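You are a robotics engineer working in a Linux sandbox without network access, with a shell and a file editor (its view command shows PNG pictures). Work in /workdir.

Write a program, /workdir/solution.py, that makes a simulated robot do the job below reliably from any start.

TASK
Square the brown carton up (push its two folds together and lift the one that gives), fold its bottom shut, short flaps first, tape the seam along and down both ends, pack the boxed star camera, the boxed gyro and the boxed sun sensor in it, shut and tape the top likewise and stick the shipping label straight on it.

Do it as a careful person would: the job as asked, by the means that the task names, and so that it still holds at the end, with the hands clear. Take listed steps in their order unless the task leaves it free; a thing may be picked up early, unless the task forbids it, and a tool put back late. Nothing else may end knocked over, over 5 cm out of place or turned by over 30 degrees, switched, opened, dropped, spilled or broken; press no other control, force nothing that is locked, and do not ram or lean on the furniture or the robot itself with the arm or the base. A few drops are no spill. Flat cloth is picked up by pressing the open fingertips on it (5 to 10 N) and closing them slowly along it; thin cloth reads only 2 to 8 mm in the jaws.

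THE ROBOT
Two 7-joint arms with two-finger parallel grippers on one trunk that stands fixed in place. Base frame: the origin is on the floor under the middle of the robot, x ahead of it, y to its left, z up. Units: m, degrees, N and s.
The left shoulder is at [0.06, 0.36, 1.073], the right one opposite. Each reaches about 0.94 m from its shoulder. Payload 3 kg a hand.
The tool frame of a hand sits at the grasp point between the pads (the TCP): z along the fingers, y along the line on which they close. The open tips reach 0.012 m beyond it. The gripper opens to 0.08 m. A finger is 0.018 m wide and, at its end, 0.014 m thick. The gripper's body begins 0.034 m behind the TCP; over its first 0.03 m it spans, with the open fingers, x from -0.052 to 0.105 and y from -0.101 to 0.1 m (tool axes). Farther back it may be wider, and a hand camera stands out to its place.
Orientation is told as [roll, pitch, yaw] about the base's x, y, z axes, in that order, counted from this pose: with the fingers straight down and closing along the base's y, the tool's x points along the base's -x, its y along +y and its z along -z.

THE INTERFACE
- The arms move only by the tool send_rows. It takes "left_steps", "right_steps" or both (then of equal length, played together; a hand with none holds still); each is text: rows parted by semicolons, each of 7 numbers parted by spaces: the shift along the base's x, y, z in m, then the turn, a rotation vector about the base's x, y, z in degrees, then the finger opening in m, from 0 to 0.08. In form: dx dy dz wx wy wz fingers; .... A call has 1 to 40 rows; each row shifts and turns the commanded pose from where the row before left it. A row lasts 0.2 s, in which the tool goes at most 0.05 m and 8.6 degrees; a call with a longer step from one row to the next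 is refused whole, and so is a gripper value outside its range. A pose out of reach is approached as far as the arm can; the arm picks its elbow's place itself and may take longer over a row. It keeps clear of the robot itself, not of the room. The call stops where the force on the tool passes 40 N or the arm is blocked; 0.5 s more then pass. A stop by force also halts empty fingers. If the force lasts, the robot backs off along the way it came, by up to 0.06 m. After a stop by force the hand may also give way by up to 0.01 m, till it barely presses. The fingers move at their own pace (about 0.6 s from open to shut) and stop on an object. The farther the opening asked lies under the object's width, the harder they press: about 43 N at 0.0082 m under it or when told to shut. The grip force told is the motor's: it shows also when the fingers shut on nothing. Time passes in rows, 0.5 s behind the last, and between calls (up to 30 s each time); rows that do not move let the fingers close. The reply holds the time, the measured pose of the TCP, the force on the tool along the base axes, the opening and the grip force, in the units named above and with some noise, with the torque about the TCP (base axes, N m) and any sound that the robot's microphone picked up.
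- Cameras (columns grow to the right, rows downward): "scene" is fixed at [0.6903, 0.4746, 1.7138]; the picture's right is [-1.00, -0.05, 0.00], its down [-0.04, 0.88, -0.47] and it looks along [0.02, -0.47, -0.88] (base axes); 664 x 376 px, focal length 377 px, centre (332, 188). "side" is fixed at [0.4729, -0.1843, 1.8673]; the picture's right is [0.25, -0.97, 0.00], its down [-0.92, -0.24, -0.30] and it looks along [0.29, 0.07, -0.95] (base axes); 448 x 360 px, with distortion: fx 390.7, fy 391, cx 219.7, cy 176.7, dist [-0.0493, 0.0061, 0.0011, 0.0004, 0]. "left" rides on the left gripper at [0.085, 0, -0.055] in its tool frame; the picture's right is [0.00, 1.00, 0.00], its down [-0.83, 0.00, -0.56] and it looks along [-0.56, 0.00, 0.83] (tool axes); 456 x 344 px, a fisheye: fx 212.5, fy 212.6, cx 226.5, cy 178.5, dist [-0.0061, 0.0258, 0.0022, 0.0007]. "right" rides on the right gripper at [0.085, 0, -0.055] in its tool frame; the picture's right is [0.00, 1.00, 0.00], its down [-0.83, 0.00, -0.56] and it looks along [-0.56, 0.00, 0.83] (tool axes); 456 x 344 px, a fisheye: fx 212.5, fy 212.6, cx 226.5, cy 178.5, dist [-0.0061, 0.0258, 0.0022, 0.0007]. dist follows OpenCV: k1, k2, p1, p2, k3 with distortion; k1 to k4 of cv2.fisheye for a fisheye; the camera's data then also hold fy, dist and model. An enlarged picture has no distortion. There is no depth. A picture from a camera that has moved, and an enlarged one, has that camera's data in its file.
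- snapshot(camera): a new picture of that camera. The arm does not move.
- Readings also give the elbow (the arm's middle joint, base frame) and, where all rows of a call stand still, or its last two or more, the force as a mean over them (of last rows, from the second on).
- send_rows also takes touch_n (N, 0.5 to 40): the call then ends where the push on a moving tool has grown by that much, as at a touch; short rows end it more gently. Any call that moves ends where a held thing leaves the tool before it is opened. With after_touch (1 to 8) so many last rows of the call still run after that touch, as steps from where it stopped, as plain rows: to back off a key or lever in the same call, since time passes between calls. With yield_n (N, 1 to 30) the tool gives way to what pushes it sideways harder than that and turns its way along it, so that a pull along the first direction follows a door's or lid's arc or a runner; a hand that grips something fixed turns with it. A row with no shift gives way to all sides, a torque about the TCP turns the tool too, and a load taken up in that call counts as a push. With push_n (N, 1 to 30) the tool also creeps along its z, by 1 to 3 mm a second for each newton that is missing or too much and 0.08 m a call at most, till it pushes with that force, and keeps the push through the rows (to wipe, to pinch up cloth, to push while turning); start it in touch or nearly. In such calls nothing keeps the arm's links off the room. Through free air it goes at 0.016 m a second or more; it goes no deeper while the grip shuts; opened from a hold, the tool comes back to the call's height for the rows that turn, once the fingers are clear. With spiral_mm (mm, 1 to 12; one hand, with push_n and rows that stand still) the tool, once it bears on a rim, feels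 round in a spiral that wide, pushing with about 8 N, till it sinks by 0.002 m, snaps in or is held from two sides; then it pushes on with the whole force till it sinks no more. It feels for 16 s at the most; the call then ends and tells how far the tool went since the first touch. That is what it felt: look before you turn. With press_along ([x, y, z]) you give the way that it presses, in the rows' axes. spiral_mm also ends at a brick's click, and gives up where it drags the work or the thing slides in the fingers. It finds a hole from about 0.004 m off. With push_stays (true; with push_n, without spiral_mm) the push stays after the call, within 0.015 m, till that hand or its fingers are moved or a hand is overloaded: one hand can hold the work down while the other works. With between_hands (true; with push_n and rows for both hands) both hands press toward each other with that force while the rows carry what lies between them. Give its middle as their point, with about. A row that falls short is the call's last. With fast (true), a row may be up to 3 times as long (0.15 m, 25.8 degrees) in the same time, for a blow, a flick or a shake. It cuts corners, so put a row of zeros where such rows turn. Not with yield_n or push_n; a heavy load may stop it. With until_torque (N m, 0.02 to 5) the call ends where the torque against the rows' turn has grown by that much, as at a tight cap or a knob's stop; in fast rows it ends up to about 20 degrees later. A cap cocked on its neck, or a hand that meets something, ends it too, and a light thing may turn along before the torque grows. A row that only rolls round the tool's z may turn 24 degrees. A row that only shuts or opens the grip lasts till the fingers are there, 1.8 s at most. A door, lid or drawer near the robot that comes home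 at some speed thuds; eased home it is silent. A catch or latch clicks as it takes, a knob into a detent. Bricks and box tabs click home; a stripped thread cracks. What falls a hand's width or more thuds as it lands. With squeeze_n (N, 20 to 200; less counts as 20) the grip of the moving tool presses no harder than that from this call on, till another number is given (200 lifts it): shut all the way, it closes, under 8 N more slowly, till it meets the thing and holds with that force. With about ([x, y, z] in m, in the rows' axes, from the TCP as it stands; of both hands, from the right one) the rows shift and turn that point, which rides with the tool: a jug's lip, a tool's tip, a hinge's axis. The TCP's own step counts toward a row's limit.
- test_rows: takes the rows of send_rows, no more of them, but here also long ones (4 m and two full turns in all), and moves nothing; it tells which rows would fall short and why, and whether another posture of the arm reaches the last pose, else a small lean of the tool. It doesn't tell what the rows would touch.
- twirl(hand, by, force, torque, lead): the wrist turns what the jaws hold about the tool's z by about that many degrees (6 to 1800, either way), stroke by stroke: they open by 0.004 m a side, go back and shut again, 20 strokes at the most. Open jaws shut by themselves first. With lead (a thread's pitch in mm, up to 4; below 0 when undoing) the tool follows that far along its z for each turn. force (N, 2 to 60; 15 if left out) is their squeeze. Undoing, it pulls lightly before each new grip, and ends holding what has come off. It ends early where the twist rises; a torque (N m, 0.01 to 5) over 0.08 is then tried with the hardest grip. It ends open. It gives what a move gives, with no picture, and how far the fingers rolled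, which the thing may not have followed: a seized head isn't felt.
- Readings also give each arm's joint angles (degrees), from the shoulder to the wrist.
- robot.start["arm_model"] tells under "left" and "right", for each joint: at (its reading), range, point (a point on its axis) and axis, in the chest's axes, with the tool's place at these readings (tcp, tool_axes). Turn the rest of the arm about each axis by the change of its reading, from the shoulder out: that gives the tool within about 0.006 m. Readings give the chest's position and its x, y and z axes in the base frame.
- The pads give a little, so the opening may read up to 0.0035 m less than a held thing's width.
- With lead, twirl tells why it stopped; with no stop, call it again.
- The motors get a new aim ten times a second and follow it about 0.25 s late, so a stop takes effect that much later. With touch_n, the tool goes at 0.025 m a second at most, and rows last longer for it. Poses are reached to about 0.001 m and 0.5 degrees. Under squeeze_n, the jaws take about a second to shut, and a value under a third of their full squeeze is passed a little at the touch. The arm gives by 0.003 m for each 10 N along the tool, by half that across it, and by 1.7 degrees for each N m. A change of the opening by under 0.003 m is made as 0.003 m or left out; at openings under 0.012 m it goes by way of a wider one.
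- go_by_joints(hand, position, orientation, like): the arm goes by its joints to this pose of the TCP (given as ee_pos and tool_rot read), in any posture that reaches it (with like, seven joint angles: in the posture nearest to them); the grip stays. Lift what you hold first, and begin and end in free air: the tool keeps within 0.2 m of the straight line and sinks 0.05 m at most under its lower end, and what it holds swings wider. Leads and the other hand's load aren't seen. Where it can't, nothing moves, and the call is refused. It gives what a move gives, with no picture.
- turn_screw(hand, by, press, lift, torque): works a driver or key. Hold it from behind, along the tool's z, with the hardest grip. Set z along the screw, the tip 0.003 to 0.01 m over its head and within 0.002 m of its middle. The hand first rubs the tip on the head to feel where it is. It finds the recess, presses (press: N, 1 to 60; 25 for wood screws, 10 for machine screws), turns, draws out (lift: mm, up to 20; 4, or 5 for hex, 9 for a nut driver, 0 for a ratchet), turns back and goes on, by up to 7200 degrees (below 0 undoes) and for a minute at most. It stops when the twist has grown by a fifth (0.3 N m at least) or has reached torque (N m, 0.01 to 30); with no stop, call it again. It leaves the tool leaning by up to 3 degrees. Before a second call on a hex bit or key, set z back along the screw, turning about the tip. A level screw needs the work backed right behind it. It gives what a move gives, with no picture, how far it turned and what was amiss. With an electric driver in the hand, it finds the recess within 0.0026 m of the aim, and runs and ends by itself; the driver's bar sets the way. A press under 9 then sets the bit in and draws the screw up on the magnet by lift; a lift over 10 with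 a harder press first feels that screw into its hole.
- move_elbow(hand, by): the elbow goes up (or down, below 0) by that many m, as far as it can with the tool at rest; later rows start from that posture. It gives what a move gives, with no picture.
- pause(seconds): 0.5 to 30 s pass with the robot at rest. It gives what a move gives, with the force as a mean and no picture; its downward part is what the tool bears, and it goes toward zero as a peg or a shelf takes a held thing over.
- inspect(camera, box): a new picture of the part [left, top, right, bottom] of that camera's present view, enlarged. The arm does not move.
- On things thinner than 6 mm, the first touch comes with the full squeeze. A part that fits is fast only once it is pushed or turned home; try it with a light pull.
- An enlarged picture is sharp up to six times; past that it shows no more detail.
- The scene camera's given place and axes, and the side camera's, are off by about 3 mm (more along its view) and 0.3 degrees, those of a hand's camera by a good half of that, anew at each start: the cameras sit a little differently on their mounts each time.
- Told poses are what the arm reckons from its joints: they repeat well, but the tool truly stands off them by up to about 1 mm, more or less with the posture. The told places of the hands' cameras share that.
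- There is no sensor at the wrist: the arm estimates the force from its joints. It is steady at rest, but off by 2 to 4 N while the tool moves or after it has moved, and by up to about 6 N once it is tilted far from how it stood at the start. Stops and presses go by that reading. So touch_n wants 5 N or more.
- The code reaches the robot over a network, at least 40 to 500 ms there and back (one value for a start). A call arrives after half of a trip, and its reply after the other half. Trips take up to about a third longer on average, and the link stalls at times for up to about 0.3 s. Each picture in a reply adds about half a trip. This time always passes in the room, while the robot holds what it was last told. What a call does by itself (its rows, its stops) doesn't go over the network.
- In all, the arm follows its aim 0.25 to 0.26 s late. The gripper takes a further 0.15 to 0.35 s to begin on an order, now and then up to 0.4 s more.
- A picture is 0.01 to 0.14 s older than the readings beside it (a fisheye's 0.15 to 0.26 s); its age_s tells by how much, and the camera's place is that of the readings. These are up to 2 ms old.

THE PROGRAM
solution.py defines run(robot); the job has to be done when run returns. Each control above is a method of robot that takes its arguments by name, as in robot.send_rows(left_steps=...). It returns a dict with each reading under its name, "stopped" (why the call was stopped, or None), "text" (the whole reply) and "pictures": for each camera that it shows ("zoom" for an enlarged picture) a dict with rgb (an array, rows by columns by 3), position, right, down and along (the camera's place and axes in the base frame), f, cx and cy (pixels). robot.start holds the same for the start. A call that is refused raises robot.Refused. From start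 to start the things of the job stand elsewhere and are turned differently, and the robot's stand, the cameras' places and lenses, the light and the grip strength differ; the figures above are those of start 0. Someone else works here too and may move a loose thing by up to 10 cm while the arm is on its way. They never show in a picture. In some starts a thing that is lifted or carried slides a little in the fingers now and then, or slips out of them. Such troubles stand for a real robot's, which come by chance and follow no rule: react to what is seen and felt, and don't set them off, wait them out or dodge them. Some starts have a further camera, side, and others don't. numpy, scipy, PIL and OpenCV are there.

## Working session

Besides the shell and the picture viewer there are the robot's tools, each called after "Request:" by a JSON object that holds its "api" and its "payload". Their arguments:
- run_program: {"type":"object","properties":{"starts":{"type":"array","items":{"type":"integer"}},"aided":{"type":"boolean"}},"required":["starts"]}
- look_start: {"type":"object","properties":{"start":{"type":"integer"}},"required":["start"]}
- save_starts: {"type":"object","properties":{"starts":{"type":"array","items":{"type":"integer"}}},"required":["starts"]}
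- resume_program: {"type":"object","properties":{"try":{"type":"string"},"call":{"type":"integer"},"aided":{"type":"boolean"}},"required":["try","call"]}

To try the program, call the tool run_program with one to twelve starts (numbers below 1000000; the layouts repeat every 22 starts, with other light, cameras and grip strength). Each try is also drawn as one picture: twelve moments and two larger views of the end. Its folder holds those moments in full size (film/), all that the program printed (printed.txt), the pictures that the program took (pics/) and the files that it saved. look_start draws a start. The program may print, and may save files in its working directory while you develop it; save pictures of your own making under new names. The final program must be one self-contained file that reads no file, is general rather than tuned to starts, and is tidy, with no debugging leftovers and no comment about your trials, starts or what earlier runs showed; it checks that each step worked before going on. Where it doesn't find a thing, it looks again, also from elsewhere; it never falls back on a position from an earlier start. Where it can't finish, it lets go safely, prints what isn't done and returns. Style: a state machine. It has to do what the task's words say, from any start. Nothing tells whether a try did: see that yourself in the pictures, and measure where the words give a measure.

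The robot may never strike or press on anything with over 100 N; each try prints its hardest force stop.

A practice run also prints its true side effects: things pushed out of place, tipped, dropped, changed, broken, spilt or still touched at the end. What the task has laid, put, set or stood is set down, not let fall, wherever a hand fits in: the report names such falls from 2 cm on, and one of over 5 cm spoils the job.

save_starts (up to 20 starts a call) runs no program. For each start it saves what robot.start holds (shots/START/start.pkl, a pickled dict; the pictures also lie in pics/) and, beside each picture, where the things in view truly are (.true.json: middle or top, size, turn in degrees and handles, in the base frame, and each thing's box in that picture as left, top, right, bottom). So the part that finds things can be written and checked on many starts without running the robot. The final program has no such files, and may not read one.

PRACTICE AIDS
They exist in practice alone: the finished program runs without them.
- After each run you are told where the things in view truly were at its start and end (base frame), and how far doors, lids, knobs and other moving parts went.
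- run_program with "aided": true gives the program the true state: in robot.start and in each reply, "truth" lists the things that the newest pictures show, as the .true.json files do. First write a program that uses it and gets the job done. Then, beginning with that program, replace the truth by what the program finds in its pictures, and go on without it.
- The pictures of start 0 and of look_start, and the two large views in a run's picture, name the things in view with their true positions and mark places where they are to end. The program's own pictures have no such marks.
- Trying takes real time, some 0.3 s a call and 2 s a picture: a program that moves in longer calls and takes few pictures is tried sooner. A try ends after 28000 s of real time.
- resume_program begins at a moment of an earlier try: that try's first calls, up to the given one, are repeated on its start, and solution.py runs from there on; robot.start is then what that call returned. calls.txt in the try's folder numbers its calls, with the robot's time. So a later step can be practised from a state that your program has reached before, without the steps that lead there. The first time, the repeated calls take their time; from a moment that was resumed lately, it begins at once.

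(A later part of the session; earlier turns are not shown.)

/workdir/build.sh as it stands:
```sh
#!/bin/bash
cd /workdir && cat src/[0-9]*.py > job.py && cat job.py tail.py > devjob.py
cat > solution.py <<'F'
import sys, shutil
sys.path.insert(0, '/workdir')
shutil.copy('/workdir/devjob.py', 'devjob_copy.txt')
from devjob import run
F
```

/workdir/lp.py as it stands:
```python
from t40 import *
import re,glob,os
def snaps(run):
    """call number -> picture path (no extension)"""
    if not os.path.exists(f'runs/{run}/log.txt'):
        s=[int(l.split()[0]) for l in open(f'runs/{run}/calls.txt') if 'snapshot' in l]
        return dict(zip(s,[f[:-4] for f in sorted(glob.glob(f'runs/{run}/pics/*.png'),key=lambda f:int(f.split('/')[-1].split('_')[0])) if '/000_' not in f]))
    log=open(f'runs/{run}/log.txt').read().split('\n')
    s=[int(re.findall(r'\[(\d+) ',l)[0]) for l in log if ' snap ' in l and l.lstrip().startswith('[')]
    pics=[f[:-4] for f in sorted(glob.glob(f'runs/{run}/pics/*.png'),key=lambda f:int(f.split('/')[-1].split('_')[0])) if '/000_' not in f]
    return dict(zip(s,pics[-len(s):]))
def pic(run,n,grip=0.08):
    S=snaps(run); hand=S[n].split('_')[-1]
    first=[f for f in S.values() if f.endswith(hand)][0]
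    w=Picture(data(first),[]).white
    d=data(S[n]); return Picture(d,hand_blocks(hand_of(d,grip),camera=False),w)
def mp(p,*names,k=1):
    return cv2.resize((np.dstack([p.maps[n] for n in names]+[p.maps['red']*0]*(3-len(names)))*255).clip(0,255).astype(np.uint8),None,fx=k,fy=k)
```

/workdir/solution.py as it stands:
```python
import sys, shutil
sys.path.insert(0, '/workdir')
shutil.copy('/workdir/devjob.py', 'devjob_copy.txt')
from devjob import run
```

```bash
cd /workdir; cat t82.py | head -40; python3 t82.py $(ls runs | grep ^087_); python3 t94.py 24 | grep 087_ | cut -c1-200; grep -c "0.036, 12\|-0.086, -0.002" runs/087_start*/devjob_copy.txt | head -1; n=$(grep -n "(-0.086, -0.002, 12)" runs/087_start1120/devjob_copy.txt | cut -d: -f1); grep -l "tape:$n " runs/087_*/log.txt
```

```text
from lp import *
# montage of the tape checks: end views of bottom and top, and the last view
runs=sys.argv[1:]
rows=[]
for run in runs:
    S=snaps(run); ims=[]
    log=open(f'runs/{run}/log.txt').read()
    calls=[int(c) for c in re.findall(r'STATE check_tape call (\d+)',log)]
    import devjob
    for c in calls[:1]+calls[-1:]:
        j=pickle.load(open(f'runs/{run}/state_{c}.pkl','rb'))[1]; top=j.rim(SHUT)[0]
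        for k in [k for k in S if k>c][:2]:
            p=Picture(data(S[k]),[],vec(128,128,128)); u,v=p.project(top-UP*0.02).astype(int)
            im=cv2.copyMakeBorder(np.array(Image.open(S[k]+'.png').convert('RGB')),200,200,200,200,0)[v+200-90:v+200+90,u+200-110:u+200+110]
            ims.append(im)
    k=max(S); p=Picture(data(S[k]),[],vec(128,128,128)); u,v=p.project(top).astype(int)
    ims.append(cv2.resize(np.array(Image.open(S[k]+'.png').convert('RGB'))[v-54:v+54,u-66:u+66],(220,180),interpolation=cv2.INTER_CUBIC))
    row=np.hstack(ims).copy(); cv2.putText(row,run[4:],(3,16),0,0.55,(255,0,0),2); rows.append(row)
Image.fromarray(np.vstack(rows[:6])).save('v/a.png')
if rows[6:]: Image.fromarray(np.vstack(rows[6:])).save('v/b.png')
087_start1120 /23 ..0.9.r1.4|1.6.r1.4|1.6.r1.4             [-117 15.7 T  4 N  3 g22.0     ] [-95  8.4 T  2 N 10 g23.6 rr  ] [7  8.1 T  3 N 10 g24.1 rr  ]
087_start1120 /23 .r|0.8.r|0.8.r0.6                        [-118 15.0 T  0 N  1 g22.0     ] [-99  8.9 T  1 N 11 g22.7 r   ] [1  9.2 T  0 N 13 g22.9 rr  ]
087_start1323 /23 .r|r0.6|r0.6                             [-117 15.2 T -1 N  2 g22.1     ] [-97  9.2 T  1 N 11 g22.1 r   ] [3  8.8 T  1 N 14 g22.1 rr  ]
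087_start1323 /23 .r|r|.r                                  [-117 14.8 T  0 N -2 g22.1     ] [-97 10.0 T -1 N 11 g22.1 r   ] [2  9.1 T  1 N 12 g22.3 rr  ]
087_start1335 /42 .rSr|Sr|r                                [-118 15.9 T -2 N  0 g21.8     ] [-97 12.8 T  0 N 17 g21.8 r   ] [4 12.7 T  1 N 19 g21.8 rr  ]
087_start1336 /23 .r|.r|..r0.6                             [-117 16.2 T  2 N -2 g22.0     ] [-97 10.3 T  2 N  9 g22.0 r   ] [3  9.1 T  3 N 10 g22.6 rr  ]
087_start1336 /23 .r|r0.6|0.6.r                            [-116 15.3 T -2 N -1 g22.0     ] [-96  8.5 T  0 N  8 g22.6 r   ] [3  8.8 T  0 N 13 g22.6 rr  ]
087_start674  /21 ..1.2.1.6.1.9|r1.9|1.9.r1.9              [-121 13.9 T  3 N  0 g22.4 r   ] [-104  0.8 T  3 N  0 g24.7 r   ] [0 20.4 T  2 N 14 g22.4 rr  ]
087_start674  /21 ..r0.8|Sr1.2|1.2.0.8.1.2                 [-116 14.2 T  0 N -1 g22.0     ] [-96  7.9 T  0 N 11 g23.2 r   ] [4  7.5 T  1 N 10 g23.6 rr  ]
runs/087_start1114/devjob_copy.txt:2
runs/087_start674/log.txt
```

View /workdir/v/a.png

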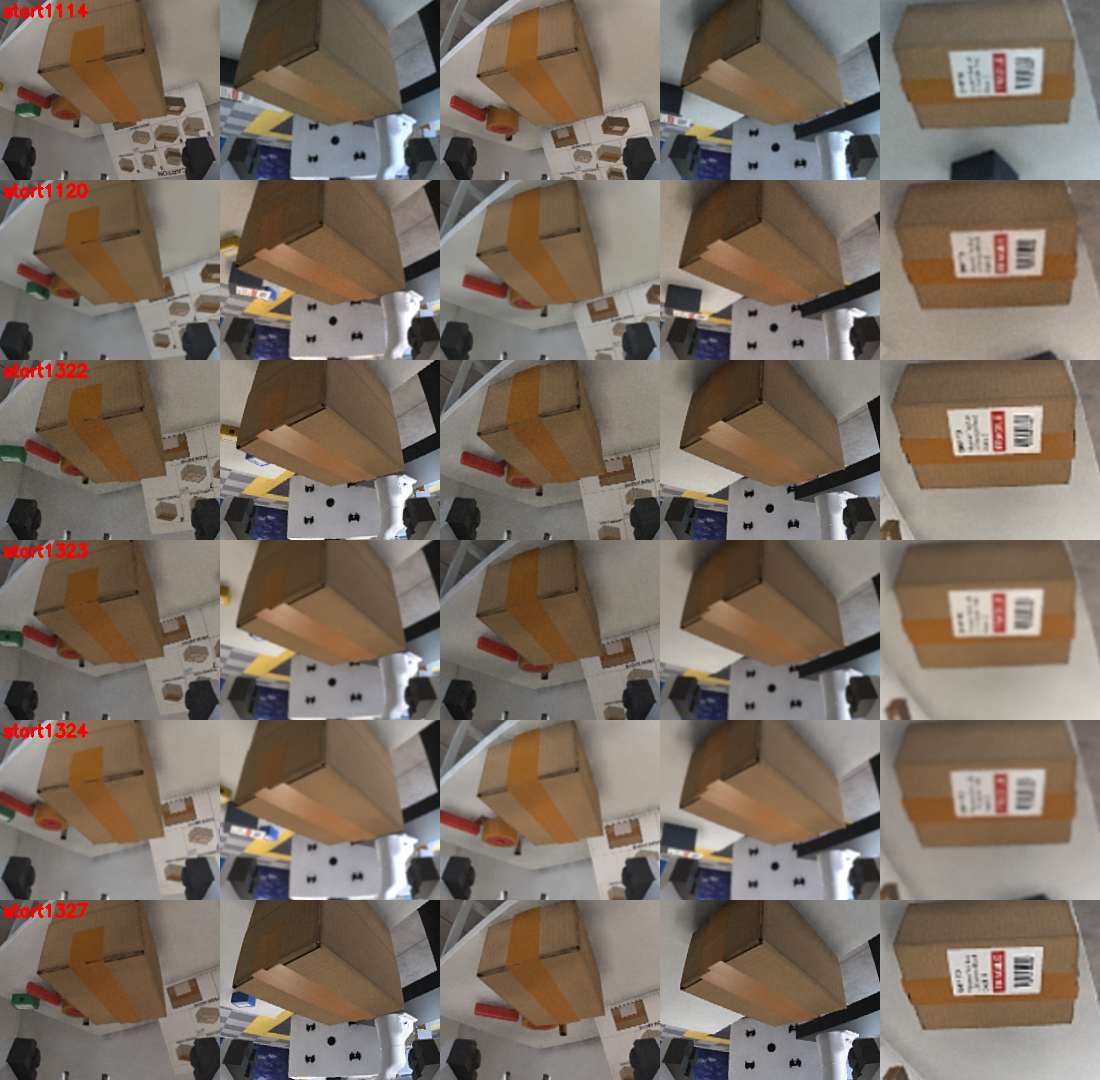

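View /workdir/v/b.png

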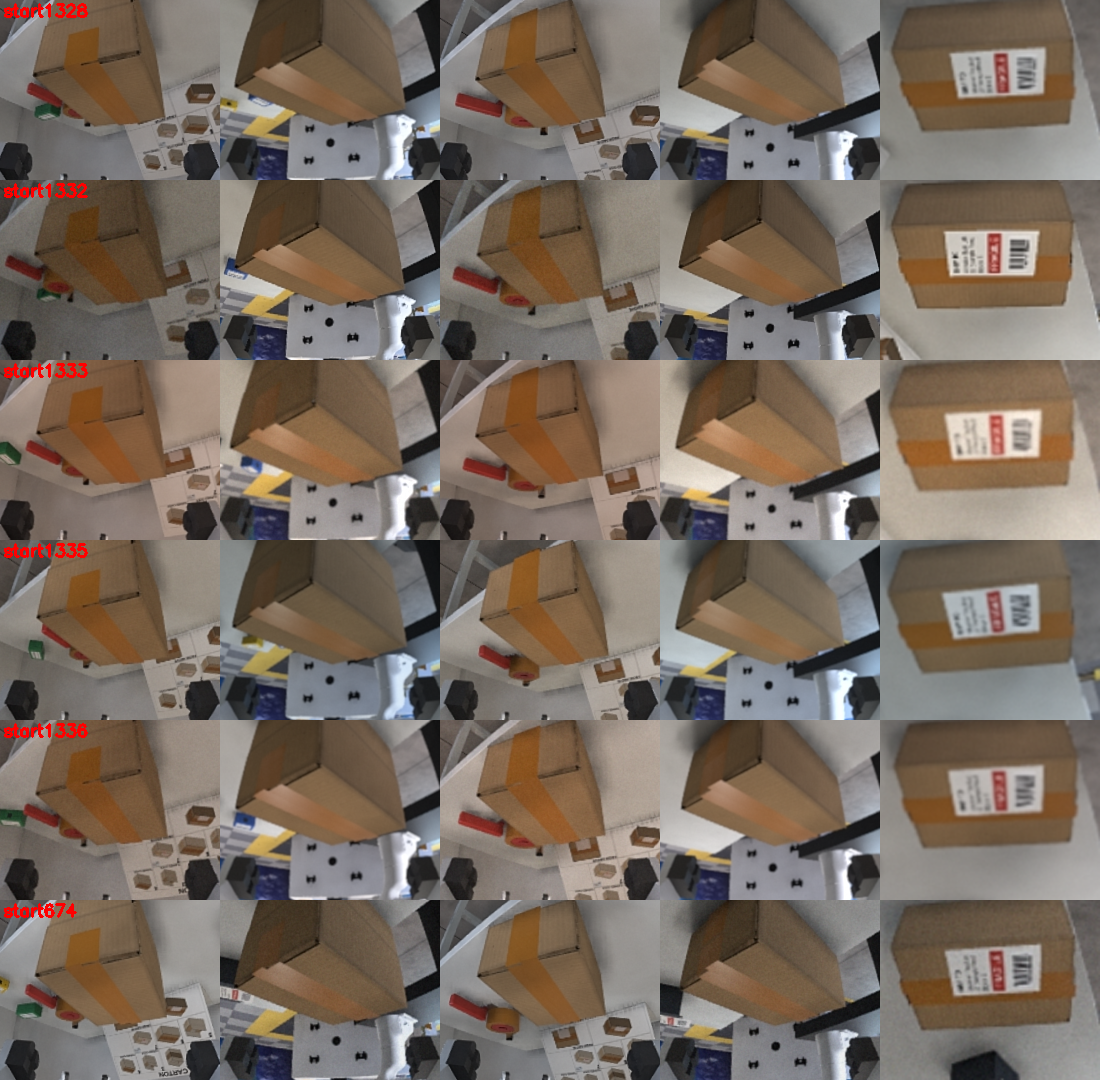

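```bash
cd /workdir; grep -h "shares" runs/087_*/log.txt | tr -s ' ' | tr '\n' ' '; echo; awk '/STATE tape/{c++} c==1{print; n++} n>105{exit}' runs/087_start674/log.txt | grep -v "^ truth: $" | sed -e 's/q\[[^]]*\]//g' -e 's/L \[[^]]*\] //' | cut -c1-130 | sed -n 40,85p
```

```text
 shares [1. 1. 1.]  shares [1. 1. 1.]  shares [1. 1. 1.]  shares [1. 1. 1.]  shares [1. 1. 1.]  shares [1. 1. 1.]  shares [1. 1. 1.]  shares [1. 1. 1.]  shares [1. 1. 1.]  shares [1. 1. 1.]  shares [1. 1. 1.]  shares [1. 1. 1.]  shares [1. 1. 1.]  shares [1. 1. 1.]  shares [1. 1. 1.]  shares [1. 1. 1.]  shares [1. 1. 1.]  shares [1. 1. 1.]  shares [1. 1. 1.]  shares [1. 1. 1.]  shares [1. 1. 1.]  shares [1. 1. 1.]  shares [1. 1. 1.]  shares [1. 1. 1.] 
 truth: roller [-0.0008 -0.1213 0.0139]
 [116 220s] tape:2021 send | F[ 1 0 11] g0.0486/0  | R [ 0.8063 -0.0795 1.0918] F[ 3 -3 -2] g0.0247/21 
 TEXT heard: rip
 truth: roller [-0.0009 -0.1043 0.0008]
 [117 224s] tape:2023 send | F[ 2 0 11] g0.0486/0  | R [ 0.811 -0.081 1.1245] F[-2 -1 -3] g0.022/21 
 truth: roller [-0.0014 -0.1045 0.0354]
 [118 225s] tape:2024 send | F[ 3 -1 1] g0.0486/0  | R [ 0.8033 -0.078 1.1106] F[-3 -1 -2] g0.022/21 
 TEXT heard: rip / stopped in row 1 (right hand): the force on the tool changed by as much as was asked; the commanded pose now li
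 truth: roller [-0.0009 -0.0957 0.0217]
 [119 228s] tape:2026 send | F[ 3 -1 9] g0.0486/0  | R [ 0.692 -0.0415 1.1168] F[ 2 -2 12] g0.0224/22 
 TEXT heard: rip, rip
 truth: roller [0.0016 0.0004 0.0204]
 [120 232s] tape:2027 send | F[ 0 1 -1] g0.0798/0 
 truth: roller [0.0011 0.0007 0.0193]
 [121 234s] tape:2030 send | F[-2 0 16] g0.0798/0  | R [ 0.6917 -0.0415 1.1156] F[ 0 -1 8] g0.0224/21 
 truth: roller [0.001 0.0007 0.0192]
 [122 239s] tape:2031 send | F[-2 -1 16] g0.0798/0  | R [0.3839 0.0584 1.0186] F[-2 -1 4] g0.0224/21 
 TEXT heard: rip, rip, rip
 truth: roller [0.0004 0.115 0.0069]
 [123 243s] tape:2032 send | F[-1 0 16] g0.0798/0  | R [0.3374 0.0729 0.9583] F[-2 0 -2] g0.022/21 
 truth: roller [ 0.0003 0.1458 -0.0099]
 [124 245s] tape:2033 send | F[ 0 -1 2] g0.0802/0  | R [0.3516 0.0688 0.9578] F[-2 -1 -3] g0.022/21 
 TEXT heard: rip / stopped in row 1 (right hand): the force on the tool changed by as much as was asked; the commanded pose now li
 truth: roller [ 0.0008 0.1311 -0.0107]
 [125 246s] tape:2035 send | F[ 1 -2 15] g0.0802/0  | R [0.3551 0.0682 0.9573] F[-8 2 -3] g0.022/21 
 truth: roller [ 0.0004 0.1284 -0.0143]
 [126 248s] tape:2036 send | F[ 2 -2 15] g0.0802/0  | R [0.3554 0.0674 0.9159] F[-7 2 0] g0.022/21 
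 TEXT heard: rip
 truth: roller [-0.0003 0.1278 -0.0553]
 [127 250s] tape:2037 send | F[ 1 -1 15] g0.0802/0  | R [0.4284 0.0428 1.0254] F[-2 1 -4] g0.0232/20 
 truth: roller [-0.0016 0.1228 -0.046 ]
 [128 252s] tape:2039 send | F[ 2 -2 15] g0.0802/0  | R [0.4534 0.0347 1.043 ] F[-2 1 -3] g0.0232/21 
 truth: roller [-0.0019 0.1246 -0.0443]
 [129 253s] tape:2039 send | F[ 2 -2 15] g0.0802/0  | R [0.4652 0.0312 1.0484] F[-3 -1 -3] g0.0232/21 
 truth: roller [-0.0015 0.1246 -0.0439]
 [130 255s] tape:2039 send | F[ 2 -2 15] g0.0802/0  | R [0.4774 0.0276 1.0524] F[-3 1 -3] g0.0232/21 
 truth: roller [-0.0012 0.1237 -0.0438]
 [131 256s] tape:2039 send | F[ 2 -2 15] g0.0802/0  | R [0.4886 0.0249 1.0574] F[-8 1 0] g0.0232/21 
 truth: roller [ 0.0003 0.1264 -0.0424]
 [132 258s] tape:2042 send | F[ 2 -1 15] g0.0798/0  | R [0.4126 0.0488 1.0497] F[-1 -1 -3] g0.0232/21 
 truth: roller [-0. 0.1692 -0.0382]
 [133 261s] tape:2043 send | F[-1 1 0] g0.0798/0  | R [ 0.4551 -0.1438 1.0419] F[-2 0 -3] g0.0232/21 
 TEXT heard: snap
 truth: roller [-0.1718 0.0409 -0.0303]
STATE put_gun_back call 133 t=261 wall=492
 [134 264s] travel:1487 send | R [ 0.7606 -0.3883 0.8147] F[ 0 -1 -1] g0.022/21 
```

```bash
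cd /workdir; ./build.sh; awk 'length>120' job.py | wc -l; python3 -m pyflakes job.py 2>&1 | head; python3 - <<'E'
import ast,re
src=open('/workdir/job.py').read(); t=ast.parse(src)
names=set()
for n in ast.walk(t):
    if isinstance(n,(ast.FunctionDef,ast.ClassDef)): names.add(n.name)
for n in t.body:
    if isinstance(n,ast.Assign):
        for x in n.targets:
            for y in ast.walk(x):
                if isinstance(y,ast.Name): names.add(y.id)
print('unused:',[n for n in names if len(re.findall(r'\b'+n+r'\b',src))<2])
print(len(src.split('\n')),'lines')
E
grep -n "#" job.py | grep -v "# -----"; grep -n -i "open(\|pickle\|truth\|trial\|start 0\|debug" job.py; sed -n 1,60p job.py
```

```text
0
python3.13: No module named pyflakes
unused: []
2448 lines
1541:        if name in BOXES and x[3] == ON_END:  # Its nearly square top tells the turn badly.
2022:        if roller()[1] < 0.004:  # The top does not bear the roller: the gun has slid in the jaws. Feel how far.
476:                for trial in (x + move, x - move):
477:                    if (v := value(trial)) > best:
478:                        x, best = trial, v
"""Squares up the brown carton, tapes its bottom, packs the three boxed instruments, tapes its top and labels it.

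Everything is found with the two hand cameras, by fitting models of the things to their coloured outlines.
The job is a state machine (class Job): each state looks, acts, checks its result and names the next state.
Lengths are in metres and angles in degrees, in the base frame unless stated otherwise.
"""
import itertools
from collections import Counter, defaultdict, namedtuple
from functools import partial

import cv2
import numpy as np
from scipy.spatial.transform import Rotation

TABLE, TABLE_FRONT = 0.74, 0.52
AHEAD, LEFT, UP = np.eye(3)
HANDS = ("left", "right")
SIDE = {"left": 1, "right": -1}
OTHER = {"left": "right", "right": "left"}
OPEN = 0.08


class Trouble(Exception):
    """A step did not go as it should."""


# ---------------------------------------------------------------- geometry

Pose = namedtuple("Pose", "p R grip")
Block = namedtuple("Block", "centre R half")
FINGERS_DOWN = np.diag([-1.0, 1.0, -1.0])
CORNERS = np.array(list(itertools.product((-1.0, 1.0), repeat=3)))


def vec(*values):
    return np.array(values, float)


def sin(angle):
    return np.sin(np.radians(angle))


def cos(angle):
    return np.cos(np.radians(angle))


def wrap(angle, period=360):
    return (angle + period / 2) % period - period / 2


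def unit(v):
    return v / np.linalg.norm(v)


def heading(v):
    return np.degrees(np.arctan2(v[1], v[0]))


def rot_x(angle):
    c, s = cos(angle), sin(angle)
```

```bash
cd /workdir; cp -r src src_bak14; cp job.py solution.py; cp job.py final_088.py; md5sum solution.py
```

```text
2375a962df03b759a558b9f94913bf6a  solution.py
```

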